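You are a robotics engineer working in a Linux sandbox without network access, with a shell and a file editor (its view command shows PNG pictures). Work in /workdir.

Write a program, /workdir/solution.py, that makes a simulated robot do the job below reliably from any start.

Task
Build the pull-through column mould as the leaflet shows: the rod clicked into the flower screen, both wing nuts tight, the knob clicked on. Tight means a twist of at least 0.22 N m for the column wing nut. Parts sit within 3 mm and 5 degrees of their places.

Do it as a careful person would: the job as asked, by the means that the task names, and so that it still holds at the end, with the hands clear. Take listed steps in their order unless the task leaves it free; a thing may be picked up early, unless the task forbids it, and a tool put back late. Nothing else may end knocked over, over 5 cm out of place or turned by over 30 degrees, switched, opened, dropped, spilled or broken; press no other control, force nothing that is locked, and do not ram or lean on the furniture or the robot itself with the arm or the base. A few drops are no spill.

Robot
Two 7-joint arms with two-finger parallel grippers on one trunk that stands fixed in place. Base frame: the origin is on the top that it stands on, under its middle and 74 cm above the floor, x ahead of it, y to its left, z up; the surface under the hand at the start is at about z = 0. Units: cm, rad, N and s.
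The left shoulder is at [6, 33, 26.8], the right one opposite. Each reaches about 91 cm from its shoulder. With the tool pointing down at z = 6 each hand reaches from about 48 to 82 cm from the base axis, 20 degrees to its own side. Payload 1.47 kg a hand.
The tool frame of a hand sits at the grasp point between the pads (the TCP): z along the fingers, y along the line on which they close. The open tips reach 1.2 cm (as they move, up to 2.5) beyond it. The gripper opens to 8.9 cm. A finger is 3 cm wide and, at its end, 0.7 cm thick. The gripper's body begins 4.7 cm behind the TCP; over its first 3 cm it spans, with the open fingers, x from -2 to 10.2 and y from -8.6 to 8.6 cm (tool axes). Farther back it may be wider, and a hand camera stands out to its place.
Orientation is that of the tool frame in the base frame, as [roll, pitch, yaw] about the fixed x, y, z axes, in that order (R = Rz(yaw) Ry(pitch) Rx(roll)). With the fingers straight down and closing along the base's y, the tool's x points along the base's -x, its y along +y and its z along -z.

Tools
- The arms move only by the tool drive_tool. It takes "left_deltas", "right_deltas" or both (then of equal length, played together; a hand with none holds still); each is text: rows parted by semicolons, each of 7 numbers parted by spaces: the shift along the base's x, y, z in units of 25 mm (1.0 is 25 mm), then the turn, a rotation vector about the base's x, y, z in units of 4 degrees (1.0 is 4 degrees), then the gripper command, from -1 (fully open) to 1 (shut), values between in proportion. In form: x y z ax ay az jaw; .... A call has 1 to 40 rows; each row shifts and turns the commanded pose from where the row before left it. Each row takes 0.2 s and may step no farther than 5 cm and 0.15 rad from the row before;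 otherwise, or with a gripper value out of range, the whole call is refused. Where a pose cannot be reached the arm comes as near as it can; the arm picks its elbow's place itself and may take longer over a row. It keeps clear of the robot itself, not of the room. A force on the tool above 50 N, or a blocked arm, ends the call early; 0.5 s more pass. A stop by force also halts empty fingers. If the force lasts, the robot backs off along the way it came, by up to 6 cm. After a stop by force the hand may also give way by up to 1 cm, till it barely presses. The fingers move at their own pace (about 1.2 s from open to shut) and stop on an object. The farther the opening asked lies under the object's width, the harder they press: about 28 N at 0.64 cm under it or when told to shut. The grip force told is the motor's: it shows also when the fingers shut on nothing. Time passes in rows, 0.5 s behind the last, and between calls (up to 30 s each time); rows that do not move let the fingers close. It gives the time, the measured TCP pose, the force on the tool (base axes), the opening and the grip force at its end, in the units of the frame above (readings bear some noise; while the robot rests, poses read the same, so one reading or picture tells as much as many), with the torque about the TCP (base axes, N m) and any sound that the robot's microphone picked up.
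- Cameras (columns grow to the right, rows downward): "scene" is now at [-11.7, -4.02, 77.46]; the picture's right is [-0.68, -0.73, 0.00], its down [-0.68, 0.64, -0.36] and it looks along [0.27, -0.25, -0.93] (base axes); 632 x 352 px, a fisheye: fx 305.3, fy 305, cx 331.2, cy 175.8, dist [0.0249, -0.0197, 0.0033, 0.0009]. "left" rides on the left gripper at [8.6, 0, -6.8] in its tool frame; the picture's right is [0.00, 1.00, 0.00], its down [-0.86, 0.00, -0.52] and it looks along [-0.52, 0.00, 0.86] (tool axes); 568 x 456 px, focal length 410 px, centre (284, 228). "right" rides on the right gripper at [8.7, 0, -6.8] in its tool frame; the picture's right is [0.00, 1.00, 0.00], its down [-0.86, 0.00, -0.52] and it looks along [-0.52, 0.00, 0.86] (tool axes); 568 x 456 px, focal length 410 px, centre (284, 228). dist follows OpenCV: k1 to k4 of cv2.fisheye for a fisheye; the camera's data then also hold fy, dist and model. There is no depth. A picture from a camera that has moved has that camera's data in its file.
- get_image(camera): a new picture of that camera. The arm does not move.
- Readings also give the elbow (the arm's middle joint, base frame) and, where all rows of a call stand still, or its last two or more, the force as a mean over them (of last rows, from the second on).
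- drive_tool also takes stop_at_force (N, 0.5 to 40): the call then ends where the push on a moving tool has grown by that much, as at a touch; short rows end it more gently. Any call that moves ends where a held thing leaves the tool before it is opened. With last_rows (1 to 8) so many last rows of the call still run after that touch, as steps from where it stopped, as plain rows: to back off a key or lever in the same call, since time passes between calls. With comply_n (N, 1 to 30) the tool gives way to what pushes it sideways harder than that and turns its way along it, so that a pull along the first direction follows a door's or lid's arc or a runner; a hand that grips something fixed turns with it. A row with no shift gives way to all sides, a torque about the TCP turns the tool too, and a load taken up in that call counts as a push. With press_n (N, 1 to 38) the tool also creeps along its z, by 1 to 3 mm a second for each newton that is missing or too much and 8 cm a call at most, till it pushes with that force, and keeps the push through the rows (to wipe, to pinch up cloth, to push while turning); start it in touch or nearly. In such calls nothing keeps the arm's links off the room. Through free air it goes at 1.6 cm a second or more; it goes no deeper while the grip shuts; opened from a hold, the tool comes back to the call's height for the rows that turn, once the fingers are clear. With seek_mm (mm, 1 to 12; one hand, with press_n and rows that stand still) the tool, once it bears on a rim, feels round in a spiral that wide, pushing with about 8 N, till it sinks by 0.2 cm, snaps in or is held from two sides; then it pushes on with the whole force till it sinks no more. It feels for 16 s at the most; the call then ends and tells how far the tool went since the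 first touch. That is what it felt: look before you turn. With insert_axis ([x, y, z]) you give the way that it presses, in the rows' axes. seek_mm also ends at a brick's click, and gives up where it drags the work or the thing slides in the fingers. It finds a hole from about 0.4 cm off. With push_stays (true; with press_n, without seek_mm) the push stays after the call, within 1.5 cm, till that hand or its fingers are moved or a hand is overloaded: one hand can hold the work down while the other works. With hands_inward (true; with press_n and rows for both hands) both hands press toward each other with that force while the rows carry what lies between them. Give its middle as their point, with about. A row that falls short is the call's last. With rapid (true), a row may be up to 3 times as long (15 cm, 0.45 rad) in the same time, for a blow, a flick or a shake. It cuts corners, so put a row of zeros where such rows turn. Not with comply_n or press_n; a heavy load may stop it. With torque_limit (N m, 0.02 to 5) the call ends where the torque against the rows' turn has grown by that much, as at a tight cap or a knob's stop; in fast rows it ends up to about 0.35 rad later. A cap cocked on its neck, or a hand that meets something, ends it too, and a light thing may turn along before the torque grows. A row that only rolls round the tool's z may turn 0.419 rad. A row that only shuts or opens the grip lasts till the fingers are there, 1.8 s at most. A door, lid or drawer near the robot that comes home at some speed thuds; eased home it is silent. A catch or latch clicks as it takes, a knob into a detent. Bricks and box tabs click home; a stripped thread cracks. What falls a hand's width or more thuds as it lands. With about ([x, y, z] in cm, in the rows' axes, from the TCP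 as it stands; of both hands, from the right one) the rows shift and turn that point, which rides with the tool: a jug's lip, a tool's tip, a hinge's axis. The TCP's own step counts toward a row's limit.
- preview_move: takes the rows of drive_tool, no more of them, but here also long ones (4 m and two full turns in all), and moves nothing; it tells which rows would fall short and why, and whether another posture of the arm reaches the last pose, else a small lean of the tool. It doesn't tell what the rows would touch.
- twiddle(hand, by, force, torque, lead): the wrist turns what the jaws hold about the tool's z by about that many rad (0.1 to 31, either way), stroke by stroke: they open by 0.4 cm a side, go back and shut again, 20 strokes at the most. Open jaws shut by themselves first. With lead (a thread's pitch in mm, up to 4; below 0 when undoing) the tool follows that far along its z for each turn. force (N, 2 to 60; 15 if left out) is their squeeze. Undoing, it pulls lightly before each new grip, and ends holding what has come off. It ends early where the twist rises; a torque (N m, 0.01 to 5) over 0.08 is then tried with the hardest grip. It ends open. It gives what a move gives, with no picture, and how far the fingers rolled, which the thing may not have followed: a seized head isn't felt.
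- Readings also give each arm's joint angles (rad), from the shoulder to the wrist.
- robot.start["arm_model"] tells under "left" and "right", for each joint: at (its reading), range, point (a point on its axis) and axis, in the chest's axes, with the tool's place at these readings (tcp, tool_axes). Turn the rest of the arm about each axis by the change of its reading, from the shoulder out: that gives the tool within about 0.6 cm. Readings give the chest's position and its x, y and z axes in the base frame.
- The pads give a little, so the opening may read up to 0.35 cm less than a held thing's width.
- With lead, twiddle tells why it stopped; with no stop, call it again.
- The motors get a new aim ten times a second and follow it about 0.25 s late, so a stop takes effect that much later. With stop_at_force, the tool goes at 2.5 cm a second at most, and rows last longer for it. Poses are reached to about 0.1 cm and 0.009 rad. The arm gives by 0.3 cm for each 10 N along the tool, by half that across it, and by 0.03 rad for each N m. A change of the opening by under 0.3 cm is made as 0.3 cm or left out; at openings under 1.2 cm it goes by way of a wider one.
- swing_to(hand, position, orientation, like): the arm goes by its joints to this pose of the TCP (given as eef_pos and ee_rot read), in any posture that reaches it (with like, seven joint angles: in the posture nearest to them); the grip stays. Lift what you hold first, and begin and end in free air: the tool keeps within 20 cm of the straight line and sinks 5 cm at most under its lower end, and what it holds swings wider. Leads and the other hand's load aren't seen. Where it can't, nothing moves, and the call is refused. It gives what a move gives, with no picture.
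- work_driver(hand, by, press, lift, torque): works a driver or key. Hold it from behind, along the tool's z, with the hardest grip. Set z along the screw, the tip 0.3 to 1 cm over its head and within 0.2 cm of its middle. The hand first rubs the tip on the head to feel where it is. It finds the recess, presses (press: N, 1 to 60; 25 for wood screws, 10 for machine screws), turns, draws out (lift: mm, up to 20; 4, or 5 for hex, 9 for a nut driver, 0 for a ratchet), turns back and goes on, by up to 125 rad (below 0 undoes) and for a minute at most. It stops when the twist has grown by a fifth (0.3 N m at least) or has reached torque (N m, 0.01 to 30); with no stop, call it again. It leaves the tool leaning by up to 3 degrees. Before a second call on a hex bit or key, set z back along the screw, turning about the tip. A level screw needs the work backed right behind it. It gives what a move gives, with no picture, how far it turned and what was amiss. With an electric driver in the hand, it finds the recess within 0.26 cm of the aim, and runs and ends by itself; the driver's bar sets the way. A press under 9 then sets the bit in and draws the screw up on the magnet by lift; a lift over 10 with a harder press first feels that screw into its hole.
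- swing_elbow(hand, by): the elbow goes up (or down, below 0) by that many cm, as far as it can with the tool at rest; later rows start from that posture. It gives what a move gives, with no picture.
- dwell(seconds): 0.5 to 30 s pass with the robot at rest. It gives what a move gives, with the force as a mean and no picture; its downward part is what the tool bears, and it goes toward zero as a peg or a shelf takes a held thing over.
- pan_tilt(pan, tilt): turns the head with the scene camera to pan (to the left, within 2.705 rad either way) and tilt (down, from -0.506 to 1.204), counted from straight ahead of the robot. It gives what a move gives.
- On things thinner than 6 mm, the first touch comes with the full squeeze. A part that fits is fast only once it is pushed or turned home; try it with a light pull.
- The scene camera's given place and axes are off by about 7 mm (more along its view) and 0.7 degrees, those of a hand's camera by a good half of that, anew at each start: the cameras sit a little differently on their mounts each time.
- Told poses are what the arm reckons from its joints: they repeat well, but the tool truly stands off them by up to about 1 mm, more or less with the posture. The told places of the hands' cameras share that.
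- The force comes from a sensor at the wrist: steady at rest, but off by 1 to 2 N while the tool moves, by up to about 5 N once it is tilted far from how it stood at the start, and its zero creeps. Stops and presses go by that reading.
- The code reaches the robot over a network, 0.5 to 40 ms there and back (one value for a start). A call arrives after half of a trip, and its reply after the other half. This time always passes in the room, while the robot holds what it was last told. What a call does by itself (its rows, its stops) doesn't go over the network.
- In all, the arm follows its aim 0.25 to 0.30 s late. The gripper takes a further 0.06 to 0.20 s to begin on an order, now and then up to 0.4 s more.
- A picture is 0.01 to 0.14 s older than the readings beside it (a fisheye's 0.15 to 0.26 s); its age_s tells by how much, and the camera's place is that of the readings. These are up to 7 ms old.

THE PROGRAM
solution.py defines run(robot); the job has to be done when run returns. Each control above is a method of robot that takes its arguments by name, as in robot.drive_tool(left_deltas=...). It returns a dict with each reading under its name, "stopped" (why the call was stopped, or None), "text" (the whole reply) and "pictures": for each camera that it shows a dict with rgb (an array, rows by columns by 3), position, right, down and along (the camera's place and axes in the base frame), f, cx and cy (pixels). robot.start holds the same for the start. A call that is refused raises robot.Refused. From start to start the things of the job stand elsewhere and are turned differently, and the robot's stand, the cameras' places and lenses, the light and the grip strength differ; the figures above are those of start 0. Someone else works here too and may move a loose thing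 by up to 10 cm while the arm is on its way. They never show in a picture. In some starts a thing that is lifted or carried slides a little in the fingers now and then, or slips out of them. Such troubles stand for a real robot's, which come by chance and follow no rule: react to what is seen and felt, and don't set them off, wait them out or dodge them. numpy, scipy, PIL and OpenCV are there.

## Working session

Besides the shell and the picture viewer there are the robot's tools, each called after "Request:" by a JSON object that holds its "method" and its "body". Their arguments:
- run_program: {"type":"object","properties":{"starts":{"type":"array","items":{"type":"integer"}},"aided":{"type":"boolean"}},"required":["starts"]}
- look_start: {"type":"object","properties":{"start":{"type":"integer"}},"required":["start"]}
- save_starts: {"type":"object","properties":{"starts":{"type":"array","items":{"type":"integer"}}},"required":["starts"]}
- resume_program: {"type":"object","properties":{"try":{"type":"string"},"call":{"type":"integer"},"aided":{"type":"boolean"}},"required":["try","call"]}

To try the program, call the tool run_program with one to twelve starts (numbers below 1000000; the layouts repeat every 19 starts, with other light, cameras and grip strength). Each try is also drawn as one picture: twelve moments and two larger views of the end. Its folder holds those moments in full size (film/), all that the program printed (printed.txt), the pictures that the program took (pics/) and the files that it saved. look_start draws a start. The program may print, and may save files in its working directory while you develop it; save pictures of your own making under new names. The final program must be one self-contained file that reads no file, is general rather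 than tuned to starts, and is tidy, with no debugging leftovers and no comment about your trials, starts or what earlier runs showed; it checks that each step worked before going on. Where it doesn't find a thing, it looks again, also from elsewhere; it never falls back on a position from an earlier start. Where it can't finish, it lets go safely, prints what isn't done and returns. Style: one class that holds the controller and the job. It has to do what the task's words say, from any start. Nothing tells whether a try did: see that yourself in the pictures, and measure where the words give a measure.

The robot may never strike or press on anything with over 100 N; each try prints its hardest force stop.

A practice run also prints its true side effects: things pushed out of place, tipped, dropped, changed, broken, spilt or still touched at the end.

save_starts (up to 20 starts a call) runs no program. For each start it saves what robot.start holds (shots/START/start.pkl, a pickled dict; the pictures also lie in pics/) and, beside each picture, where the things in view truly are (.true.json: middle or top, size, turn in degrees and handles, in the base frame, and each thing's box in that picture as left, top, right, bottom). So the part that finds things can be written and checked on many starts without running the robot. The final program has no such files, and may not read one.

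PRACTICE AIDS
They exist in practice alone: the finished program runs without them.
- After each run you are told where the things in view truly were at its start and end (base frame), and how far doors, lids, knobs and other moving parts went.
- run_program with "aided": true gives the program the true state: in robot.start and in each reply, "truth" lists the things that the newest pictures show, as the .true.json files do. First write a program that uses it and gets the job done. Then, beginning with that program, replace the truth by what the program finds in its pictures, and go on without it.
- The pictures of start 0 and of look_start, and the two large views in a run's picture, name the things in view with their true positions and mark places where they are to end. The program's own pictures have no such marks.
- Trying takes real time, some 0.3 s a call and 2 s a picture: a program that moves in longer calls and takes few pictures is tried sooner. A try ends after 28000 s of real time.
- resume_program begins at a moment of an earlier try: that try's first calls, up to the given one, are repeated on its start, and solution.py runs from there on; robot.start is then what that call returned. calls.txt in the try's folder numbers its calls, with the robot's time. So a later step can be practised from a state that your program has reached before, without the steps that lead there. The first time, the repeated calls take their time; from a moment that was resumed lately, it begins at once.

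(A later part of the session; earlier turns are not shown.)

```bash
cd /workdir; ls; wc -l src/*; cat src/e_job.py
```

```text
__pycache__
dev
pics
runs
shots
solution.py
src
start0
  253 src/a_head.py
  128 src/b_shapes.py
  307 src/b_sight.py
  266 src/c_motion.py
  248 src/d_vision.py
  407 src/e_job.py
    4 src/z_run.py
 1613 total
    # ------------------------------------------------------------------ choosing grips

    def standing_grips(self, name, rough):
        """Ways to take a standing part; a rough grip only serves to move it to a better place."""
        kind = kind_of(name)
        part = PARTS[kind]
        leans = {"tube": TUBE_LEANS, "plug": (0, 10, -10, 18, -18)}.get(kind, (0, 10, -10, 18, -18, 26, -26))
        headings = (0, 180) if kind == "bar" or (kind == "nut" and not rough) else range(0, 360, 15)
        offsets = (0.0, -3.0, 3.0) if kind == "bar" else (0.0,)
        opening = part.opening + 2.0 * (rough and kind == "nut")
        if rough:
            leans, offsets = (0, 15, 30, 45, -15, -30), (0.0, -3.0, 3.0, -6.5, 6.5) if kind == "bar" else (0.0, 0.8)
        for lean, offset, heading in product(leans, offsets, headings):
            axes = tool_axes(heading, lean)
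            tips = about_z(heading) @ (-offset, 0, part.tip + 1.5 * abs(np.sin(np.radians(lean))))
            pose = frame(tips - axes[:, 2] * tip_reach(part.width), axes)
            if over_table(self.poses[name] @ pose, part.width) > 0.1:
                yield SimpleNamespace(pose=pose, width=part.width, opening=opening, rough=rough, style=(lean, offset),
                                      cost=0.3 * abs(lean - leans[0]) + (lean > 0) + 2 * abs(offset))

    def fallen_grips(self, name):
        """Rough grips across the widest place of a fallen part; the nearer to upright they can stand it, the better."""
        kind, lying = kind_of(name), self.poses[name]
        part, length = PARTS[kind], np.eye(3)[0 if kind == "bar" else 2]
        on_the_way = np.vstack([body_balls(kind) - (*height * lying[2, :3], 0) for height in range(4)])
        for side, heading, lean in product((0, 90) if kind == "bar" else (0,), range(0, 360, 15), range(-180, 180, 10)):
            axes = about_x(side) @ tool_axes(heading, lean)
            _, slant, rise = lying[2, :3] @ axes
            contacts, width = pinch_of(kind, axes[:, 1]) if abs(slant) < 0.52 and rise < -0.3 else (None, np.inf)
            for later, hold in enumerate(part.holds if width < 6.5 else ()):
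                shift = hold * length - 0.8 * axes[:, 2] * bool(side)    # a bar on its side is taken by its upper edge
                for pose, margin in pinch_poses(lying, axes, contacts + shift, width):
                    if clearance(pose, width + 2.4, on_the_way) > 0.3:
                        stood = stand_up(kind, pose, width + 1.2)
                        leans = 180 - np.array([tilt_of(lying @ pose), tilt_of(stood @ pose)])
                        tipping = max(0.0, tilt_of(stood) - bearing((part.height, part.width)) / 2)
                        cost = 0.1 * tilt_of(stood) + 0.2 * tipping * part.height + 3 * corners_of(kind, stood)[:, 2].min()
                        cost += np.sum((leans / 30) ** 2) + later + 4 / margin + 12 * abs(slant) + leans[0] * (kind == "rod")
                        yield SimpleNamespace(pose=pose, width=width, opening=width + 2.4, rough=True,
                                              style=(lean, hold, round(margin, 2)), cost=cost)

    def seat(self, name):
        """Where a part belongs in the mould."""
        x = {"first nut": POST_SPACING, "second nut": -POST_SPACING}.get(name, 0.0)
        return self.poses["base"] @ upright(x, 0, PARTS[kind_of(name)].seat)

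    def seat_turns(self, hand, name, grip):
        """The turns of a part on its seat that a hand can make with this grip, as (cost, turn), best first."""
        part = PARTS[kind_of(name)]
        balls = self.obstacles([name, *{"plug", "screen", "tube", "bar"} & set(self.fitted)])
        balls = balls[balls[:, 2] > 2.0]
        options = []
        for turn in (0, 180) if name == "bar" else range(0, 360, 15):
            pose = spun(self.seat(name), turn) @ grip
            over = shifted(pose, z=part.over - part.seat)
            if apart(self.within_span(hand, over), over) < 0.01:
                options.append((self.strain(hand, pose, part.width + 1.2, balls), turn))
        return sorted(option for option in options if np.isfinite(option[0]))

    def seat_turn(self, name, grip):
        """The best of these turns that the robot says the working hand can reach, or None."""
        load = SimpleNamespace(name=name, pose=inverse(grip))
        for _, turn in self.seat_turns(self.hand, name, grip)[:8]:
            goal = spun(self.seat(name), turn) @ grip
            if self.in_reach(self.route(self.hand, self.aim[self.hand], goal, PARTS[kind_of(name)].width, load)):
                return turn
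        return None

    def choose_grip(self, name, tried):
        """Picks the hand and the grip for a part, unlike the tool poses already tried, and brings that hand to work."""
        pose, balls = self.poses[name], self.obstacles([name])
        standing = [self.standing_grips(name, rough) for rough in (False, True) if tilt_of(pose) < 25]
        for grips in standing + [self.fallen_grips(name)]:
            options, placing = [], {}
            for grip, hand in product(grips, HANDS):
                cost = grip.cost + self.strain(hand, pose @ grip.pose, grip.opening, balls) + 5.0 * (hand != self.hand)
                if np.isfinite(cost) and not grip.rough:
                    if (hand, grip.style) not in placing:
                        placing[hand, grip.style] = min(self.seat_turns(hand, name, grip.pose), default=(np.inf,))[0]
                    cost += placing[hand, grip.style]
                if np.isfinite(cost):
                    cost += sum(15.0 for old in tried if alike(old, pose @ grip.pose, 1.5))
                    options.append((cost, hand, grip))
            options.sort(key=lambda option: option[0])
            for hand in dict.fromkeys(option[1] for option in options):
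                self.use(hand)
                useless = []
                for grip in [option[2] for option in options if option[1] == hand][:60]:
                    if grip.style in useless:
                        continue
                    way = self.route(hand, self.aim[hand], pose @ grip.pose, grip.opening)
                    descent = [shifted(pose @ grip.pose, z=height) for height in range(2, 24, 2)]
                    if min(clearance(corner, grip.opening, balls) for corner in way[-5:] + descent) > 0.2 and self.in_reach(way):
                        if grip.rough or self.seat_turn(name, grip.pose) is not None:
                            self.trace("grip", name, grip.style, grip.rough)
                            return grip
                        useless.append(grip.style)
        raise RuntimeError(f"no hand can take the {name} where it is")

    # ------------------------------------------------------------------ handling

    def still_there(self, name, slack):
        """Looks at a part again; False where it has been moved."""
        expected = self.poses[name]
        return self.locate(name) and alike(self.poses[name], expected, slack)

    def take(self, name):
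        """Picks a part up, looking at it again on the way in case it has been moved."""
        tried = []
        for _ in range(10):
            if name == "rod" and tilt_of(self.poses[name]) > 25:
                self.search("rest")    # it is to be stood up there
            grip = self.choose_grip(name, tried)
            goal = self.poses[name] @ grip.pose
            hover = corners_of(kind_of(name), self.poses[name])[:, 2].max() + 2.0 - over_table(goal, grip.width)
            tried.append(goal)
            self.grip(grip.opening)
            self.travel(shifted(goal, z=hover), slack=1.5)
            if not self.still_there(name, 1.0):
                continue
            goal = self.poses[name] @ grip.pose
            self.move(shifted(goal, z=hover - 1.0))
            if self.move(shifted(goal, z=0.3), 0.5, stop_at_force=6) and self.miss(shifted(goal, z=0.3)) < 0.5:
                self.settle(goal)
                if not self.still_there(name, 0.6 if grip.rough else 0.3):
                    continue
                if self.close_on(name, grip):
                    self.rise(4.5, 1.0)
                    if not grip.rough:
                        return
                    self.set_aside()
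                    continue
            self.move(shifted(goal, z=hover))
            self.search(name)
        raise RuntimeError(f"could not get hold of the {name}")

    def close_on(self, name, grip):
        """Shuts the fingers on a part; False, with the fingers open again, where they do not find its width."""
        self.grip(grip.width - 1.0 if grip.width > 3.0 else 0.0)
        if not grip.width - 0.45 < self.sense("width") < max(grip.width + 0.45, grip.opening - 1.7):
            self.grip(grip.opening)
            return False
        pose = inverse(grip.pose) if grip.rough else inverse(self.tool()) @ self.poses[name]
        self.load = SimpleNamespace(name=name, width=grip.width, pose=shifted(pose, y=-middle_of(kind_of(name), pose)[1]))
        return True

    def holding_at(self, place, height=0.0):
        """The tool's pose that holds the load at a height over a place."""
        return shifted(place, z=height) @ inverse(self.load.pose)

    def feel_down(self, place, probe, near, slack):
        """Lowers the load from near over a place, shifted by a probe; False, and up again, where it stops short."""
        aim = shifted(place, *about_z(heading_of(self.tool()))[:, :2] @ probe)
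        self.settle(self.holding_at(aim, near), self.load.pose[:3, 3])
        for force in (5, 9):
            self.move(self.holding_at(aim, -0.6), 0.2, stop_at_force=force)
            gap = (self.tool() @ self.load.pose)[2, 3] - place[2, 3]
            self.trace("gap", self.load.name, gap)
            if gap < slack or self.clicked():
                return True
        self.move(self.holding_at(aim, max(near, gap) + 0.7), 0.5)
        return False

    def free_places(self):
        """Places where the load can be stood down and both hands can get at it, best first."""
        free = self.bare & ~self.off_table & ~footprint(self.obstacles())
        room = np.minimum(ndimage.distance_transform_edt(free) * CELL, 10.0)[::12, ::12].ravel()
        places = TABLE[::12, ::12].reshape(-1, 3)
        cost = 0.05 * np.linalg.norm(places - self.tool()[:3, 3], axis=1) - room
        cost += 0.1 * np.linalg.norm(places - COMMON_GROUND, axis=1)
        rest = [carry(self.poses["rest"], (0, 0, ROD_IN_REST))] * (self.load.name == "rod")
        return rest + list(places[cost.argsort()[:40]])

    def set_aside(self):
        """Puts the load down on a free place, as upright as the grip allows, and sees how it has come to stand."""
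        name, hand = self.load.name, self.hand
        balls, opening = self.obstacles(), min(FULL_OPENING, self.sense("width") + 1.2)
        stood = stand_up(kind_of(name), inverse(self.load.pose), opening)
        for free in self.free_places():
            cost, turn = min((self.strain(hand, self.holding_at(upright(*free, turn) @ stood), opening, balls), turn)
                             for turn in range(0, 360, 15))
            place = upright(*free, turn) @ stood
            if np.isfinite(cost) and self.in_reach(self.route(hand, self.aim[hand], self.holding_at(place), opening, self.load)):
                self.travel(self.holding_at(place, 5.0), slack=1.5)
                if any(self.feel_down(place, probe, 3.8, 1.5) for probe in PROBES[:None if free[2] else 1]):
                    break
        else:
            raise RuntimeError(f"there is no room to put the {name} down")
        self.load, self.poses[name] = None, place
        self.grip(opening)
        self.move(self.aim[hand] @ frame((0, 0, -2.0)), 1.0)
        self.rise(corners_of(kind_of(name), place)[:, 2].max() + 4.5 - self.tool()[2, 3])
        if tilt_of(self.tool()) < 145:
            self.climb()
            self.search(name)
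        else:
            self.locate(name)

    def bring_over(self):
        """Carries the load to just over its seat; gives the turn with which it is to go on."""
        name = self.load.name
        part = PARTS[kind_of(name)]
        for _ in range(3):
            self.locate_load()
            turn = self.seat_turn(name, inverse(self.load.pose))
            if turn is None:
                break
            above = self.holding_at(spun(self.seat(name), turn), part.over - part.seat + 2.5)
            self.travel(self.within_span(self.hand, above), slack=1.5)
            if self.check("base", self.locate_load()):
                self.move(self.holding_at(spun(self.seat(name), turn), part.over - part.seat))
                return turn
            self.search("base")
        raise RuntimeError(f"the {self.hand} hand cannot bring the {name} to the mould")

    def insert(self):
        """Lowers the load into the mould till it is felt to stand on its seat."""
        name = self.load.name
        part = PARTS[kind_of(name)]
        turn, near = self.bring_over(), part.entry - part.seat + 0.5
        self.move(self.holding_at(spun(self.seat(name), turn), near + 0.7), 0.5, stop_at_force=6)
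        for probe in PROBES:
            self.check("base", self.locate_load())
            self.poses[name] = spun(self.seat(name), turn)
            if self.feel_down(self.poses[name], probe, near, 0.6 if name in CLICKING else 0.25):
                return
        raise RuntimeError(f"the {name} does not go down onto its seat")

    def push(self, force, depth=0.6):
        """Pushes straight down till a click is heard, the force is reached or the hand has sunk by depth."""
        floor = self.tool()[2, 3] - depth
        for _ in range(40):
            felt = self.sense("force")
            if self.clicked() or felt[2] > force or self.tool()[2, 3] < floor:
                break
            self.drive([shifted(self.aim[self.hand], *np.clip(0.015 * felt[:2], -0.05, 0.05), -0.25)] * 3)
        self.trace("push")
        aim = self.aim[self.hand]
        self.move(shifted(aim, z=self.tool()[2, 3] - aim[2, 3]))

    def place(self, name):
        """Takes a part from the table to its seat, and sees that it stays there."""
        part = PARTS[kind_of(name)]
        self.sounds = ""
        self.take(name)
        self.insert()
        clear = shifted(self.aim[self.hand], z=part.height - part.tip + 2.0)
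        if name == "plug":
            self.push(10.0)
        if name in CLICKING:
            self.push(26.0, 4.0 if name == "rod" else 0.6)    # a rod that slides in the fingers comes up against the palm
        self.load = None
        self.grip(part.width + 1.2)
        self.move(clear, 2.0)
        if not self.on_seat(name, [self.look()]):
            raise RuntimeError(f"the {name} is not seen on its seat")

    def press_home(self, name):
        """Pushes a part that has not clicked in the grip with the fingertips on its top."""
        self.grip(0.0)
        top = carry(self.poses[name], (0, 0, PARTS[name].height)) + (0, 0, tip_reach(0.0))
        pose = frame(top, tool_axes(bearing(top - self.shoulder[self.hand]) + 180))
        self.travel(shifted(pose, z=2.0))
        self.settle(shifted(pose, z=1.0))
        self.move(shifted(pose, z=-0.5), 0.2, stop_at_force=4)
        self.push(30.0)
        self.rise(2.0)
        if not self.clicked():
            raise RuntimeError(f"the {name} does not click")

    # ------------------------------------------------------------------ wing nuts

    def nut_station(self, name):
        """Brings a hand to work that can turn over a nut; gives its pose with the last joint in the middle."""
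        position = (*self.seat(name)[:2, 3], NUT_HOME + 0.8 + tip_reach(2.2))
        balls = self.obstacles(self.fitted + [name, "base"])
        options = []
        for hand, bias in product(HANDS, (0, -40, 40)):
            pose = frame(position, tool_axes(bearing(position - self.shoulder[hand]) + 180 + bias))
            cost = max(self.strain(hand, spun(pose, turn), 4.8, balls) for turn in range(-90, 91, 30))
            options.append((cost + 5.0 * (hand != self.hand), hand, pose))
        for _, hand, pose in sorted(options, key=lambda option: option[0]):
            self.use(hand)
            sweep = [spun(pose, turn) for turn in (45, 90, 0, -45, -90)]
            if self.in_reach(self.route(hand, self.aim[hand], pose, 4.8) + sweep):
                return pose
        raise RuntimeError(f"no hand can turn the {name}")

    def run_down(self, name):
        """Spins a nut down its post between loosely shut fingers, which push the wings but cannot drag the post."""
        self.grip(4.8)
        middle = self.nut_station(name)
        wings = wrap(bearing(self.poses[name][:3, 0]) - bearing(middle[:3, 0]), 180)

        def sweep(a, b, step):
            return [spun(middle, turn) for turn in np.linspace(a, b, int(abs(b - a) / step) + 2)[1:]]

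        self.travel(shifted(spun(middle, wings), z=3.0))
        if not self.on_seat(name, [self.look()]):
            raise RuntimeError(f"the {name} is not on its post")
        middle[:2, 3] = self.poses[name][:2, 3]
        self.move(spun(middle, wings), 0.5, stop_at_force=6)
        self.settle(spun(middle, wings))
        self.grip(2.2)
        for stroke in range(20):
            free = self.drive(sweep(wings, -90, 15), torque_limit=0.11)
            if not free:
                self.trace("strokes", stroke)
                return middle
            self.drive([4.8] + sweep(-90, 90, 22) + [2.2])
            wings = 90
        raise RuntimeError(f"the {name} does not take its thread")

    def twist(self, samples):
        """The torque against a clockwise turn, as a mean of several readings."""
        torques = []
        for _ in range(samples):
            self.rest(2)
            torques.append(self.sense("ft_torque")[2])
        return np.mean(torques)

    def turn_on(self, turn):
        """Grips a snug nut and turns it on in steps, bearing down on it, till it is tight; gives the torque."""
        zero, bias = self.twist(3), self.sense("force")
        self.grip(0.0)
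        spread = self.sense("width") + 0.25    # the wings of a tight nut force the fingers apart
        floor = self.tool()[2, 3] - 0.4        # fingertips on the bar would rub on it
        torque = 0.0
        while turn > 0 and torque < NUT_TORQUE[1] and self.sense("width") < spread:
            felt = self.sense("force") - bias
            sink = np.clip(0.03 * (felt[2] - NUT_PRESS), -0.3 * (self.tool()[2, 3] > floor), 0.1)
            step = 7.0 if torque < 0.5 else 4.0
            self.move(shifted(spun(self.aim[self.hand], -step), *np.clip(0.01 * felt[:2], -0.06, 0.06), sink))
            torque, turn = max(torque, self.twist(2) - zero), turn - step
            if torque > NUT_TORQUE[0]:    # a torque that grows no more means that the base turns along
                turn = min(turn, 4.0 + 70.0 * (NUT_TORQUE[1] - torque))
        self.trace('tight', turn, torque)
        self.move(spun(self.tool(), 6.0))
        self.grip(4.8)
        return torque

    def tighten(self, name, middle):
        """Turns a snug nut as tight as three grips get it, watching that the base stays where it is."""
        base, torque = self.poses["base"], 0.0
        for _ in range(3):
            at = wrap(bearing(self.tool()[:3, 0]) - bearing(middle[:3, 0]))
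            wings = wrap(at + WING_PLAY - 40, 180) + 40
            self.drive([4.8] + [spun(middle, turn) for turn in np.linspace(at, wings, 26)])
            self.settle(shifted(spun(middle, wings), z=-0.1))
            torque = max(torque, self.turn_on(wings + 125))
            middle[:2, 3] = self.tool()[:2, 3]
            self.poses[name] = upright(*self.seat(name)[:2, 3], NUT_HOME, bearing(self.tool()[:3, 0]) + WING_PLAY)
            stayed = self.check("base", self.look()) and abs(turn_between(base, self.poses["base"])[2]) < 0.09
            if torque > NUT_TORQUE[1] or not stayed:
                break
        self.rise(3.0)
        self.locate("base")
        if torque < NUT_TORQUE[0]:
            raise RuntimeError(f"the {name} does not come tight")

    # ------------------------------------------------------------------ the job

    def fit(self, name):
        """Brings one part to its seat, unless it is there already, and fastens it."""
        if name not in self.fitted:
            self.place(name)
        if name in CLICKING and not self.clicked():
            self.press_home(name)
        if kind_of(name) == "nut":
            self.tighten(name, self.run_down(name))

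    def let_go(self):
        """Lifts the hand clear, and puts down what it still holds."""
        if self.load:
            self.climb(self.tool()[2, 3] + 3.0)
            self.set_aside()
        elif self.sense("gripper_force") > 3.0:
            self.grip(min(FULL_OPENING, self.sense("width") + 2.0))
        self.climb()

    def persist(self, step, name=None):
        """Does a step, starting it afresh where it goes wrong."""
        for attempt in range(ATTEMPTS):
            try:
                if attempt:
                    self.let_go()
                    if name:
                        self.search(name)
                return step(name) if name else step()
            except (RuntimeError, self.robot.Refused) as trouble:
                if attempt == ATTEMPTS - 1:
                    raise
                print(f"Trying again: {trouble}.")

    def build(self):
        try:
            self.hand = "left"
            self.use("right")
            self.persist(self.survey)
            for name in STEPS:
                self.persist(self.fit, name)
        except (RuntimeError, self.robot.Refused) as trouble:
            print(f"Stopped: {trouble}. Not done: {', '.join(name for name in STEPS if name not in self.fitted)}.")
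        try:
            self.let_go()
        except (RuntimeError, self.robot.Refused) as trouble:
            print(f"The hand is not clear: {trouble}.")
```

```bash
cd /workdir; cat src/a_head.py src/c_motion.py; cat dev/build.sh dev/z_log.py dev/t55.py
```

```text
"""Builds the pull-through column mould in the order of its leaflet.

Lengths are in cm, forces in N, torques in N m and angles in degrees unless a name says otherwise.
A pose is a 4 x 4 matrix in the base frame. A part's frame sits in the middle of its foot, with z up
and x along its length.
"""
from itertools import product
from types import SimpleNamespace

import cv2
import numpy as np
from numpy.linalg import inv as inverse
from scipy import ndimage, optimize
from scipy.spatial import ConvexHull, distance
from scipy.spatial.transform import Rotation

HANDS = ("right", "left")
PARK_BEARING = {"right": -145.0, "left": 80.0}
READY_BEARING = {"right": 29.0, "left": -16.0}
HIGH_UP = 38.0                # a hand at this height is clear of everything
WRIST_SPAN = (10.6, 63.5)     # least and greatest distance from a shoulder to its wrist
MAX_ROLL = 150.0              # of the last joint, with a reserve
FULL_OPENING = 8.9
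TOOL_DOWN = np.diag([-1.0, 1.0, -1.0])

FAINT_EDGE = 0.035            # change of brightness or colour from one pixel to the next
CELL = 0.25                   # of the maps of the table
TABLE = np.stack(np.meshgrid(np.arange(-6, 74, CELL), np.arange(-68, 42, CELL), [0.0], indexing="ij"), -1)[:, :, 0]

SURVEY = ((24, -51), (43, -42), (28, -21), (43, -13), (39, 11), (20, 7))
COMMON_GROUND = (32, 0, 0)    # both hands get at things there


def table_of(columns, **rows):
    return {kind: SimpleNamespace(**dict(zip(columns, row))) for kind, row in rows.items()}


# level: height at which a thing is mapped; low and high: its brightness, warmth and magenta against wood;
# afar and close: the least score at which it counts as seen from above and from close by;
# turn: how far its turn may be misjudged at first (0 where it is round).
LOOKS = table_of(
    ("level", "low", "high", "afar", "close", "turn"),
    base=(1.2, (-9, -9, -0.1), (-0.25, -0.2, 0.2), 0.25, 0.35, 10),
    plug=(1.0, (-9, -0.2, 0.4), (9, 0.48, 9), 0.30, 0.38, 0),
    screen=(0.4, (-9, -9, -9), (9, 0.0, -0.17), 0.25, 0.42, 0),
    knob=(1.5, (-9, 0.42, 0.25), (9, 9, 9), 0.20, 0.40, 0),
    bar=(1.0, (-0.5, -9, -0.05), (9, -0.19, 0.15), 0.33, 0.36, 10),
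    rest=(0.4, (-9, -9, -0.1), (-0.5, -0.15, 0.2), 0.31, 0.35, 0),
    rod=(0.4, (-1.2, -9, -0.4), (9, 9, 0.15), 0.20, 0.35, 0),
    tube=(6.0, (-0.8, -0.7, -0.08), (0.5, 0.15, 0.08), 0.16, 0.25, 0),
    nut=(1.2, (-1.2, -9, -0.05), (9, -0.13, 0.15), 0.15, 0.40, 90),
    paper=(0.0, (-9, -0.42, -0.05), (9, -0.1, 0.15)))

LEAFLET_FOOT = 9.65           # from the front edge of a standing leaflet to its ridge
LEAFLET_TOP = 26.5
POST_SPACING = 6.0            # from the middle of the base
POST_TOP = 17.0
NUT_HOME = 15.0               # the top of the guide bar
NUT_TORQUE = (0.34, 1.0)      # the least and the most; the job asks for 0.22, and the nut also rubs on the bar
NUT_PRESS = 15.0              # keeps the base from turning with a nut
WING_PLAY = 27.0              # the fingers turn this far round a nut before they push its wings

# width: between the fingers; opening: of the gripper round it; tip: height of the fingertips over its foot;
# seat: height of the foot in the mould; entry: where it first meets the mould; over: from where it is lowered
# straight down; fallen: the tilts at which it can lie; holds: where along its length it may be taken then.
PARTS = table_of(
    ("radius", "height", "width", "opening", "tip", "seat", "entry", "over", "fallen", "holds"),
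    plug=(3.1, 2.05, 4.9, 7.0, 0.55, 1.4, 1.9, 14.5, (170,), (0,)),
    screen=(2.4, 2.2, 1.6, 3.6, 0.7, 3.1, 3.5, 14.5, (131, 180), (0,)),
    rod=(0.4, 17.0, 0.8, 3.2, 13.4, 3.9, 5.3, 6.8, (90,), (6, 4, 1.5, -1.5)),
    tube=(2.9, 12.0, 5.8, 7.6, 9.0, 1.8, 3.9, 22.3, (90,), (3, 4.5, 1)),
    bar=(1.1, 1.2, 2.2, 4.0, 0.25, 13.8, 20.8, 22.3, (90,), (0, -3, 3, -6, 6)),
    nut=(1.9, 2.0, 1.6, 3.6, 0.25, 15.6, 17.0, 18.5, (90, 180), (0,)),
    knob=(1.35, 2.8, 2.7, 4.6, 0.5, 19.5, 20.8, 22.3, (88, 180), (0,)))
ROD_IN_REST = 0.5             # height of its foot
ROD_BRASS = 2.38              # length of its brass foot
TUBE_LEANS = (-25, -35, 25)   # so that the top of the rod passes the palm
# Where a part is tried, one after the other, when it does not go down: ahead of the hand, and across.
PROBES = [(0, 0)] + [(r * np.cos(a), r * np.sin(a)) for r in (0.17, 0.36, 0.55) for a in np.radians((0, 180, 60, 240, 120, 300))]
STEPS = ("plug", "screen", "rod", "tube", "bar", "first nut", "second nut", "knob")
CLICKING = ("rod", "knob")
ATTEMPTS = 7                  # at each step


def rotation(vector_rad):
    return Rotation.from_rotvec(vector_rad).as_matrix()


def turn_between(a, b):
    """The rotation vector (rad, base axes) that takes the axes of pose a to those of pose b."""
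    return Rotation.from_matrix(b[:3, :3] @ a[:3, :3].T).as_rotvec()


def about_z(angle):
    c, s = np.cos(np.radians(angle)), np.sin(np.radians(angle))
    return np.array([[c, -s, 0.0], [s, c, 0.0], [0.0, 0.0, 1.0]])


def about_y(angle):
    c, s = np.cos(np.radians(angle)), np.sin(np.radians(angle))
    return np.array([[c, 0.0, s], [0.0, 1.0, 0.0], [-s, 0.0, c]])


def about_x(angle):
    return about_z(-90) @ about_y(angle) @ about_z(90)


def frame(position=(0.0, 0.0, 0.0), axes=np.eye(3)):
    pose = np.eye(4)
    pose[:3, :3], pose[:3, 3] = axes, position
    return pose


def upright(x, y, z=0.0, yaw=0.0):
    return frame((x, y, z), about_z(yaw))


def carry(pose, points):
    return np.asarray(points) @ pose[:3, :3].T + pose[:3, 3]


def shifted(pose, x=0.0, y=0.0, z=0.0):
    return frame((x, y, z)) @ pose


def spun(pose, angle):
    """The pose turned about the vertical through its own origin."""
    return frame(pose[:3, 3], about_z(angle) @ pose[:3, :3])


def unit(vectors):
    return vectors / (np.linalg.norm(vectors, axis=-1, keepdims=True) + 1e-12)


def wrap(angle, period=360.0):
    return (angle + period / 2) % period - period / 2


def bearing(vector):
    return np.degrees(np.arctan2(vector[1], vector[0]))


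def tilt_of(pose):
    return np.degrees(np.arctan2(np.linalg.norm(pose[:2, 2]), pose[2, 2]))


def heading_of(tool):
    """The bearing towards which the hand camera looks."""
    return bearing(tool[:3, 1]) - 90


def apart(a, b):
    """The distance between two poses as seen from above."""
    return np.linalg.norm(a[:2, 3] - b[:2, 3])


def alike(a, b, slack):
    return apart(a, b) < slack and np.linalg.norm(turn_between(a, b)) < 0.4 * slack


def tool_axes(heading, lean=0.0):
    """Fingers down with the camera looking towards heading; a lean swings the tips that way too."""
    return about_z(heading) @ about_y(-lean) @ TOOL_DOWN


def tip_reach(opening):
    """How far the fingertips stand beyond the TCP: they swing on links."""
    return np.sqrt(4.2 ** 2 - (opening / 2 - 1.4) ** 2) - 1.7


def ramp(a, b, step=3.0, turn_rad=0.13):
    """Evenly spaced poses from just after a up to b."""
    shift, turn = b[:3, 3] - a[:3, 3], turn_between(a, b)
    count = int(max(1, np.ceil(np.linalg.norm(shift) / step), np.ceil(np.linalg.norm(turn) / turn_rad)))
    return [frame(a[:3, 3] + shift * t, rotation(turn * t) @ a[:3, :3]) for t in np.arange(1, count + 1) / count]


def hand_boxes(opening):
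    """The hand as boxes in the tool frame, mirrored in y: x, y and z limits and a corner radius."""
    y, tip = opening / 2, tip_reach(opening)
    return np.array([
        (-1.5, 1.5, y, y + 0.75, tip - 1.3, tip, 0.0),
        (-1.55, 1.55, y, y + 1.35, tip - 3.8, tip - 1.3, 0.0),
        (-1.55, 1.55, y, y + 2.3, tip - 5.4, tip - 3.8, 0.3),
        (-1.4, 1.4, y, y + 3.3, tip - 6.5, tip - 5.4, 0.6),
        (-0.8, 0.8, y, min(y + 5.0, 8.6), tip - 9.3, tip - 6.5, 0.2),
        (-2.1, 2.1, -5.2, 5.2, -7.7, -4.6, 0.5),
        (-3.4, 3.4, -5.0, 5.0, -12.0, -7.7, 2.2),
        (-3.75, 3.75, -4.6, 4.6, -15.0, -12.0, 3.0),
        (-3.9, 3.9, -3.9, 3.9, -28.0, -15.0, 3.8),
        (-1.1, 1.1, -5.4, 5.4, -17.7, -15.5, 0.0),
        (-5.8, -3.0, -1.7, 1.7, -12.2, -7.7, 0.0),
        (3.0, 8.0, -0.5, 0.5, -13.0, -9.0, 0.0),
        (7.1, 10.9, -1.5, 1.5, -10.3, -6.5, 0.0)])


def hand_points(opening):
    """Points all over the hand, in the tool frame."""
    boxes = hand_boxes(opening)
    mix = np.array(list(product((0, 0.5, 1), repeat=3)))[:, None]
    points = (boxes[:, 0:6:2] * mix + boxes[:, 1:6:2] * (1 - mix)).reshape(-1, 3)
    return np.vstack([points, points * (1, -1, 1)])


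def over_table(pose, opening):
    """How far the hand could sink; all but its pads have to keep a margin."""
    points = hand_points(opening)
    return np.min(carry(pose, points)[:, 2] - 0.4 * (points[:, 2] < 0))


def clearance(pose, opening, balls):
    """The least gap between the hand at pose and the balls (rows of x, y, z and radius)."""
    boxes = hand_boxes(opening)
    points = carry(inverse(pose), balls[:, :3])
    points[:, 1] = np.abs(points[:, 1])
    near = np.hypot(points[:, 0], points[:, 1]) < 16.0 + balls[:, 3]
    if not near.any():
        return 5.0
    low, high, corner = boxes[:, 0:6:2], boxes[:, 1:6:2], boxes[:, 6]
    outside = np.maximum(low - points[near, None], points[near, None] - high)
    flat = outside[..., :2] + corner[:, None]
    across = np.linalg.norm(np.maximum(flat, 0), axis=-1) + np.minimum(flat.max(-1), 0) - corner
    along = outside[..., 2]
    gaps = np.hypot(np.maximum(across, 0), np.maximum(along, 0)) + np.minimum(np.maximum(across, along), 0)
    return min(5.0, (gaps.min(1) - balls[near, 3]).min())


def body_balls(kind):
    """Balls that fill a thing, in its own frame."""
    if kind == "base":
        balls = [(x, y, 0.6, 0.85) for x in np.linspace(-7.2, 7.2, 10) for y in np.linspace(-4.2, 4.2, 6)]
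        for x in (-POST_SPACING, POST_SPACING):
            balls += [(x, 0, z, 0.3) for z in np.arange(2.7, POST_TOP)] + [(x, 0, 13.4, 0.6)]
    elif kind == "tube":
        balls = [(*about_z(a)[:2, 0] * 2.4, z, 0.6) for a in range(0, 360, 30) for z in np.linspace(0.5, 11.5, 7)]
    elif kind == "rod":
        balls = [(0, 0, z, 0.4) for z in np.linspace(0.4, 16.6, 18)]
    elif kind == "rest":
        balls = [(0, 0, 0, 2.4), (0, 0, 2.6, 1.1)]
    elif kind == "bar":
        balls = [(x, y, 0.6, 0.65) for x in np.linspace(-6.8, 6.8, 13) for y in (-0.5, 0.5)]
    elif kind == "nut":
        balls = [(x, 0, 1.0, 1.0) for x in (-1, 0, 1)]
    else:
        part = PARTS[kind]
        size = min(part.height / 2, part.radius)
        balls = [(*about_z(a)[:2, 0] * (part.radius - size), part.height / 2, size) for a in range(0, 360, 45)]
    return np.array(balls, float)


def kind_of(name):
    return name.split()[-1]


class MouldBuilder:
    """Finds the parts with the hand cameras and puts them together, checking every step."""

    def __init__(self, robot):
        self.robot = robot
        self.reading = robot.start
        chest = np.array(robot.start["chest position"])
        self.shoulder = {h: chest + robot.start["arm_model"][h]["point"][0] for h in HANDS}
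        self.aim = {h: self.tool(h) for h in HANDS}
        self.opening = {h: FULL_OPENING for h in HANDS}
        self.hand = HANDS[0]      # the one at work; the other is parked
        self.columns = np.array([(x, y, z, 6.3) for x, y, _ in (chest, *self.shoulder.values()) for z in range(0, 30, 4)])
        self.mount = {h: np.eye(4) for h in HANDS}    # where a camera truly sits, seen from its told pose
        self.calibrated = []
        self.wood = {}            # per hand: the tone of the table in its camera
        self.bare = np.zeros(TABLE.shape[:2], bool)
        self.off_table = ~self.bare
        self.poses = {}           # of the things on the table and in the mould
        self.fitted = []          # names of the parts in the mould
        self.leaflets = self.clutter = np.zeros((0, 4))
        self.load = None          # what the hand holds: name, width, and pose in the tool frame
        self.sounds = ""

    # ------------------------------------------------------------------ readings

    def tool(self, hand=None):
        hand = hand or self.hand
        axes = Rotation.from_euler("xyz", self.reading[hand + "_ee_rot"]).as_matrix()
        return frame(self.reading[hand + "_eef_pos"], axes)

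    def sense(self, what):
        return np.array(self.reading[f"{self.hand}_{what}"], float)

    def note(self, reading):
        self.reading = reading
        self.sounds += str(reading.get("heard", ""))

    def clicked(self):
        return "snap" in self.sounds or "click" in self.sounds

    # ------------------------------------------------------------------ moving

    def rows(self, hand, steps):
        """Rows for steps, which are poses or openings, with the aim and opening that they end on."""
        aim, opening, rows = self.aim[hand], self.opening[hand], []
        for step in steps:
            shift = turn = np.zeros(3)
            if np.ndim(step):
                shift, turn = np.round(step[:3, 3] - aim[:3, 3], 2), np.round(turn_between(aim, step), 3)
                aim = frame(aim[:3, 3] + shift, rotation(turn) @ aim[:3, :3])
            else:
                opening = step
            numbers = [*shift / 2.5, *np.degrees(turn) / 4, 1 - 2 * opening / FULL_OPENING]
            rows.append(" ".join(f"{number:.5f}" for number in numbers))
        return {hand + "_deltas": "; ".join(rows)}, aim, opening

    def drive(self, steps, **options):
        """Takes the working hand through the steps; False where it was stopped on the way."""
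        hand = self.hand
        for first in range(0, len(steps), 40):
            rows, self.aim[hand], self.opening[hand] = self.rows(hand, steps[first:first + 40])
            self.note(self.robot.drive_tool(**rows, **options))
            if self.reading["stopped"]:
                self.aim[hand] = self.tool()
            self.check_load()
            if self.reading["stopped"]:
                return False
        return True

    def check_load(self):
        if self.load and (self.sense("width") < self.load.width - 0.55 or "left the tool" in str(self.reading["stopped"])):
            lost, self.load = self.load, None
            self.poses[lost.name] = upright(*self.tool()[:2, 3])
            raise RuntimeError(f"the {lost.name} slipped out of the fingers")

    def move(self, goal, step=3.0, **options):
        return self.drive(ramp(self.aim[self.hand], goal, step), **options)

    def rise(self, height, step=2.0):
        return self.move(shifted(self.aim[self.hand], z=height), step)

    def grip(self, opening):
        self.drive([opening])

    def rest(self, rows=3):
        """Stands still, which gives a steady force reading."""
        self.drive([self.aim[self.hand]] * rows)

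    def miss(self, goal):
        """How far the tool, in free air, is from goal. An aim that it has not reached is given up."""
        tool = self.tool()
        miss = max(np.linalg.norm(tool[:3, 3] - goal[:3, 3]), 12 * np.linalg.norm(turn_between(tool, goal)))
        if miss > 0.5:
            self.aim[self.hand] = tool
        return miss

    def settle(self, goal, point=(0.0, 0.0, 2.0), slack=0.04):
        """Moves to goal and takes up the joints' play, till point (tool frame) is where it should be or touches."""
        aim = goal
        for _ in range(5):
            if not self.move(aim, 1.0, stop_at_force=8):
                break
            self.aim[self.hand] = goal
            miss = carry(goal, point) - carry(self.tool(), point)
            level = np.linalg.norm(turn_between(self.tool(), goal)) < 0.012
            if level and np.linalg.norm(miss[:2]) < slack and abs(miss[2]) < 0.1:
                break
            aim = shifted(goal, *0.7 * miss) if level else goal @ inverse(self.tool()) @ goal

    def wrist(self, hand, pose):
        """Where the wrist is with the tool at pose, and the roll that this asks of the last joint."""
        along = pose[:3, 2]
        flange = pose[:3, 3] - 24.7 * along
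        forearm = unit((flange - self.shoulder[hand]) * (1, 1, 0)) - (0, 0, 1.1 * (1 + along[2]))
        outward = unit(forearm - along * (forearm @ along))
        return flange - 7.6 * outward, -bearing(outward @ pose[:3, :2])

    def within_span(self, hand, pose):
        """The pose, drawn towards the shoulder where the arm is too short for it."""
        arm = self.wrist(hand, pose)[0] - self.shoulder[hand]
        longest = np.sqrt(max(WRIST_SPAN[1] ** 2 - arm[2] ** 2, 1.0))
        return shifted(pose, *unit(arm[:2]) * min(0.0, longest - np.linalg.norm(arm[:2])))

    def bodies(self, without=()):
        """Balls for the things of the job, apart from the load."""
        balls = [np.zeros((0, 4))]
        for name, pose in self.poses.items():
            if name not in without and not (self.load and self.load.name == name):
                body = body_balls(kind_of(name))
                balls.append(np.c_[carry(pose, body[:, :3]), body[:, 3]])
        return np.vstack(balls)

    def obstacles(self, without=()):
        """Balls for everything that the hand has to keep off."""
        return np.vstack([self.leaflets, self.clutter, self.bodies(without)])

    def strain(self, hand, pose, opening, balls):
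        """How awkward a pose is for a hand; infinite where it is out of reach or in collision."""
        wrist, roll = self.wrist(hand, pose)
        span = np.linalg.norm(wrist - self.shoulder[hand])
        stretched = pose[:2, 2] @ unit(pose[:2, 3] - self.shoulder[hand][:2]) > 0.15 - 0.8 * pose[2, 2]
        if not WRIST_SPAN[0] < span < WRIST_SPAN[1] or abs(roll) > MAX_ROLL or stretched:
            return np.inf
        gap = min(clearance(pose, opening, balls), clearance(pose, opening, self.columns),
                  np.min(np.linalg.norm(balls[:, :3] - wrist, axis=1) - balls[:, 3], initial=20.0) - 6.5)
        if gap < 0.25:
            return np.inf
        return 4.0 * max(0.0, 2.0 - gap) ** 2 + (roll / 120) ** 4 + 0.5 * max(0.0, span - 58, 16 - span)

    def arc(self, hand, start, goal, height):
        """Poses at one height from over start to over goal, round the shoulder, with the wrist in range."""
        def polar(pose):
            arm = pose[:2, 3] - self.shoulder[hand][:2]
            tilt = np.cross((0, 0, -1), pose[:3, 2])
            tilt = unit(tilt) * np.arctan2(np.linalg.norm(tilt), -pose[2, 2])
            heading = bearing(-rotation(-tilt) @ pose[:3, 0])
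            roll = self.wrist(hand, pose)[1]
            heading = bearing(arm) + 180 - roll + wrap(heading - bearing(arm) - 180 + roll)
            return np.r_[np.linalg.norm(arm), bearing(arm), heading, about_z(-heading) @ tilt]

        a, b = polar(start), polar(goal)
        change = np.abs(b - a)
        count = int(max(change[0] / 3, np.radians(change[1]) * max(a[0], b[0]) / 3, change[2] / 15, *change[3:] * 6)) + 2
        poses = []
        for radius, angle, heading, *tilt in np.linspace(a, b, count):
            position = (*self.shoulder[hand][:2] + radius * about_z(angle)[:2, 0], height)
            poses.append(self.within_span(hand, frame(position, about_z(heading) @ rotation(tilt) @ TOOL_DOWN)))
        return poses

    def safe_height(self, hand, pose, points, balls):
        """How high the tool has to be at a pose for the wrist and points (tool frame) to pass over the balls."""
        wrist = self.wrist(hand, pose)[0]
        points = np.vstack([carry(pose, points), wrist + list(product((-4, 4), (-4, 4), [-6]))])
        balls = balls[distance.cdist([pose[:2, 3]], balls[:, :2])[0] < 8 + np.linalg.norm(points[:, :2] - pose[:2, 3], axis=1).max()]
        below = distance.cdist(points[:, :2], balls[:, :2]) < balls[:, 3] + 2.5
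        tops = np.where(below, balls[:, 2] + balls[:, 3], 2.0).max(1, initial=2.0)
        arm = wrist - self.shoulder[hand]
        cramped = 17.0 ** 2 - arm[:2] @ arm[:2]
        return pose[2, 3] + max(np.max(tops + 2.5 - points[:, 2]), np.sqrt(cramped) - arm[2] if cramped > 0 else -np.inf)

    def route(self, hand, start, goal, opening, load=None):
        """Corners of a way from start up, across and down to goal. A load goes no higher than it has to."""
        balls = self.obstacles([load.name] if load else [])
        level = max(start[2, 3], goal[2, 3], 23.0)
        across = self.arc(hand, start, goal, level)
        heights = np.array([self.safe_height(hand, pose, hand_points(opening), balls) for pose in across])
        if load:
            body = body_balls(kind_of(load.name))
            points = np.vstack([corners_of(kind_of(load.name), load.pose), carry(load.pose, body[:, :3])])
            balls = np.vstack([balls, (*self.poses["base"][:2, 3], POST_TOP - 5.0, 5.0)])
            level = [self.safe_height(hand, pose, points, balls) for pose in across]
        heights = ndimage.maximum_filter1d(np.maximum(heights, level).clip(max=45.0), 3)
        heights[[0, -1]] = np.maximum(heights[[0, -1]], (start[2, 3], goal[2, 3]))
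        heights = np.minimum(np.maximum.accumulate(heights), np.maximum.accumulate(heights[::-1])[::-1])
        corners = [shifted(pose, z=height - pose[2, 3]) for pose, height in zip([start, *across[1:-1], goal], heights)]
        return [self.within_span(hand, pose) for a, b in zip([start] + corners, corners + [goal])
                for pose in ramp(a, b, 6.0, 0.3)] + [goal]

    def lift_elbow(self):
        """Swings the elbow back up where it has drifted to one side."""
        shoulder = self.shoulder[self.hand]
        sideways = about_z(bearing(self.wrist(self.hand, self.tool())[0] - shoulder))[:, 1]
        if abs((self.sense("elbow") - shoulder) @ sideways) > 12.0:
            self.note(self.robot.swing_elbow(hand=self.hand, by=30.0))
            self.check_load()

    def travel(self, goal, slack=0.5):
        """Takes the working hand to goal over everything that stands on the table, with the elbow kept up."""
        corners = self.route(self.hand, self.aim[self.hand], goal, float(self.sense("width")), self.load)
        while corners:
            leg, corners = [self.aim[self.hand]] + corners[:10], corners[10:]
            steps = [pose for a, b in zip(leg, leg[1:]) if not np.allclose(a, b)
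                     for pose in ramp(a, b, 3.0 if self.load else 4.0, 0.14)]
            free = self.drive(steps)
            miss, sag = self.miss(leg[-1]), leg[-1][2, 3] - self.tool()[2, 3]
            if not free or sag > 3.0 or miss > slack + 3.0 * bool(corners):
                raise RuntimeError(f"the {self.hand} hand did not get to {np.round(goal[:3, 3], 1)}")
            self.lift_elbow()

    def in_reach(self, corners):
        """Asks the robot whether the working hand can follow these poses."""
        stride = -(-len(corners) // 39)
        rows = self.rows(self.hand, corners[:-1:stride] + corners[-1:])[0]
        return "fall short" not in self.robot.preview_move(**rows)["text"]

    def climb(self, height=HIGH_UP):
        """Lifts the hand straight up, and points it down where that is not enough; False where it does not get there."""
        for axes in (self.aim[self.hand][:3, :3], tool_axes(heading_of(self.tool()))):
            start = self.aim[self.hand]
            if start[2, 3] < height:
                steps = [self.within_span(self.hand, pose) for pose in ramp(start, frame((*start[:2, 3], height), axes))]
                self.drive(steps)
                self.miss(steps[-1])
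                self.lift_elbow()
            if self.tool()[2, 3] > height - 4.0:
                return True
        return False

    def swing(self, goal, radius):
        """Swings the working arm, high up and in short arcs, to a bearing from its shoulder."""
        hand = self.hand
        if not self.climb():
            raise RuntimeError(f"the {hand} hand cannot be lifted clear")
        start = bearing(self.tool()[:3, 3] - self.shoulder[hand])
        for angle in np.linspace(start, goal, int(abs(goal - start) / 70) + 2)[1:]:
            position = (*self.shoulder[hand][:2] + radius * about_z(angle)[:2, 0], HIGH_UP)
            orientation = Rotation.from_matrix(tool_axes(angle + 180)).as_euler("xyz")
            first_joint = np.radians(angle) * self.robot.start["arm_model"][hand]["axis"][0][2]
            self.note(self.robot.swing_to(hand=hand, position=list(map(float, position)), orientation=orientation.tolist(),
                                          like=[float(first_joint), 0.0, 0.0, 1.7, 0.0, 1.5, 0.0]))
            self.aim[hand] = self.tool()

    def nearest_hand(self, place):
        return min(HANDS, key=lambda hand: np.linalg.norm(place[:2] - self.shoulder[hand][:2]) + 15.0 * (hand != self.hand))

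    def use(self, hand):
        """Makes hand the working one, with its upper arm untwisted, and parks the other."""
        if hand != self.hand:
            self.swing(PARK_BEARING[self.hand], 52.0)
            self.hand = hand
            self.swing(READY_BEARING[hand], 38.0)
        elif abs(self.sense("joint angles")[2]) > 1.0:
            self.swing(READY_BEARING[hand], 38.0)
        if "base" in self.poses and hand not in self.calibrated:
            self.calibrate()
#!/bin/bash
cd /workdir; cat src/[a-y]_*.py ${1:-src/z_run.py} > solution.py; python3 -m py_compile solution.py


import pickle, time, traceback
class Logged(MouldBuilder):
    log=[]; steps=[]
    def note(self,r):
        super().note(r); h=self.hand
        self.steps.append(dict(t=r['time'],hand=h,tool=self.tool(),aim=self.aim[h],load=self.load and self.load.name,w=r[h+'_width'],g=r[h+'_gripper_force'],F=r[h+'_force'],T=r[h+'_ft_torque'],q=r[h+'_joint angles'],truth=r.get('truth'),heard=r.get('heard'),stopped=r['stopped'],call=self.robot.calls))
        if r.get('heard') and 'snap' not in r['heard']: print('HEARD',r['heard'],r['time'])
    def trace(self,*a):
        self.steps[-1].setdefault('trace',[]).append(a)
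    def look(self):
        v=super().look()
        self.log.append(dict(hand=self.hand,tool=self.tool(),w=float(self.sense('width')),truth=self.robot.last.get('truth'),t=self.reading['time'],load=self.load and (self.load.name,self.load.pose.copy()),poses=dict(self.poses),step=len(self.steps)-1,call=self.robot.calls))
        return v
    def fit(self,name):
        self.states.append((self.robot.calls,name,pickle.dumps({k:v for k,v in vars(self).items() if k not in('robot','reading','states')})))
        super().fit(name)
class Counted:
    def __init__(s,r): s.r=r; s.calls=0; s.start=r.start; s.Refused=r.Refused
    def __getattr__(s,n):
        def f(**k):
            s.calls+=1; s.last=getattr(s.r,n)(**k); return s.last
        return f
def run(robot):
    m=Logged(Counted(robot)); m.states=[]; t=time.time()
    try: m.build()
    except Exception as e: print(traceback.format_exc()[-400:])
    pickle.dump((m.log,m.steps,m.mount,m.wood,m.states),open('log.pkl','wb')); print('done',len(m.fitted),round(time.time()-t))
# strokes of tighten: t55.py [-v] RUNPREFIXES
from v1 import *
v='-v' in sys.argv
for r in sorted(sum([glob.glob(f'/workdir/runs/{p}*') for p in sys.argv[1:]],[])):
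    r=r.split('/')[-1]
    steps=pickle.load(open(f'/workdir/runs/{r}/log.pkl','rb'))[1]; out=[]
    for e in [i for i,s in enumerate(steps) for t in s.get('trace',[]) if t[0]=='tight']:
        b=max(i for i in range(e) if steps[i]['w']>4); xy=steps[e]['tool'][:2,3]
        B=lambda s:[o for o in s['truth'] if o['name']==TRUE['base']][0]['yaw']
        yaw=lambda s:min((o for o in s['truth'] if o['name']==TRUE['nut']),key=lambda o:np.linalg.norm(o['centre'][:2]-xy))['yaw']-B(s)
        g=[i for i,s in enumerate(steps[:b]) for t in s.get('trace',[]) if t[0]=='gap'][-1]; y0=yaw(steps[g])
        if not out or g!=lg: out.append('|')
        lg=g
        out.append(f"{wrap(y0-yaw(steps[e])):.0f}:{[t for t in steps[e]['trace'] if t[0]=='tight'][0][2]:.2f}(b{wrap(B(steps[b])-B(steps[e])):.0f})")
        if v:
            print(r,steps[b]['t'])
            for i in range(b+1,e+1):
                s=steps[i]
                if not np.allclose(s['aim'],steps[i+1]['aim']) and s['T'][2]>0.2: print(f"  {wrap(y0-yaw(s)):.0f} b{wrap(B(steps[b])-B(s)):.0f}",np.round(s['T'],2),np.round(s['F']),s['w'],s['tool'][2,3].round(2))
    print(r,*out)
```

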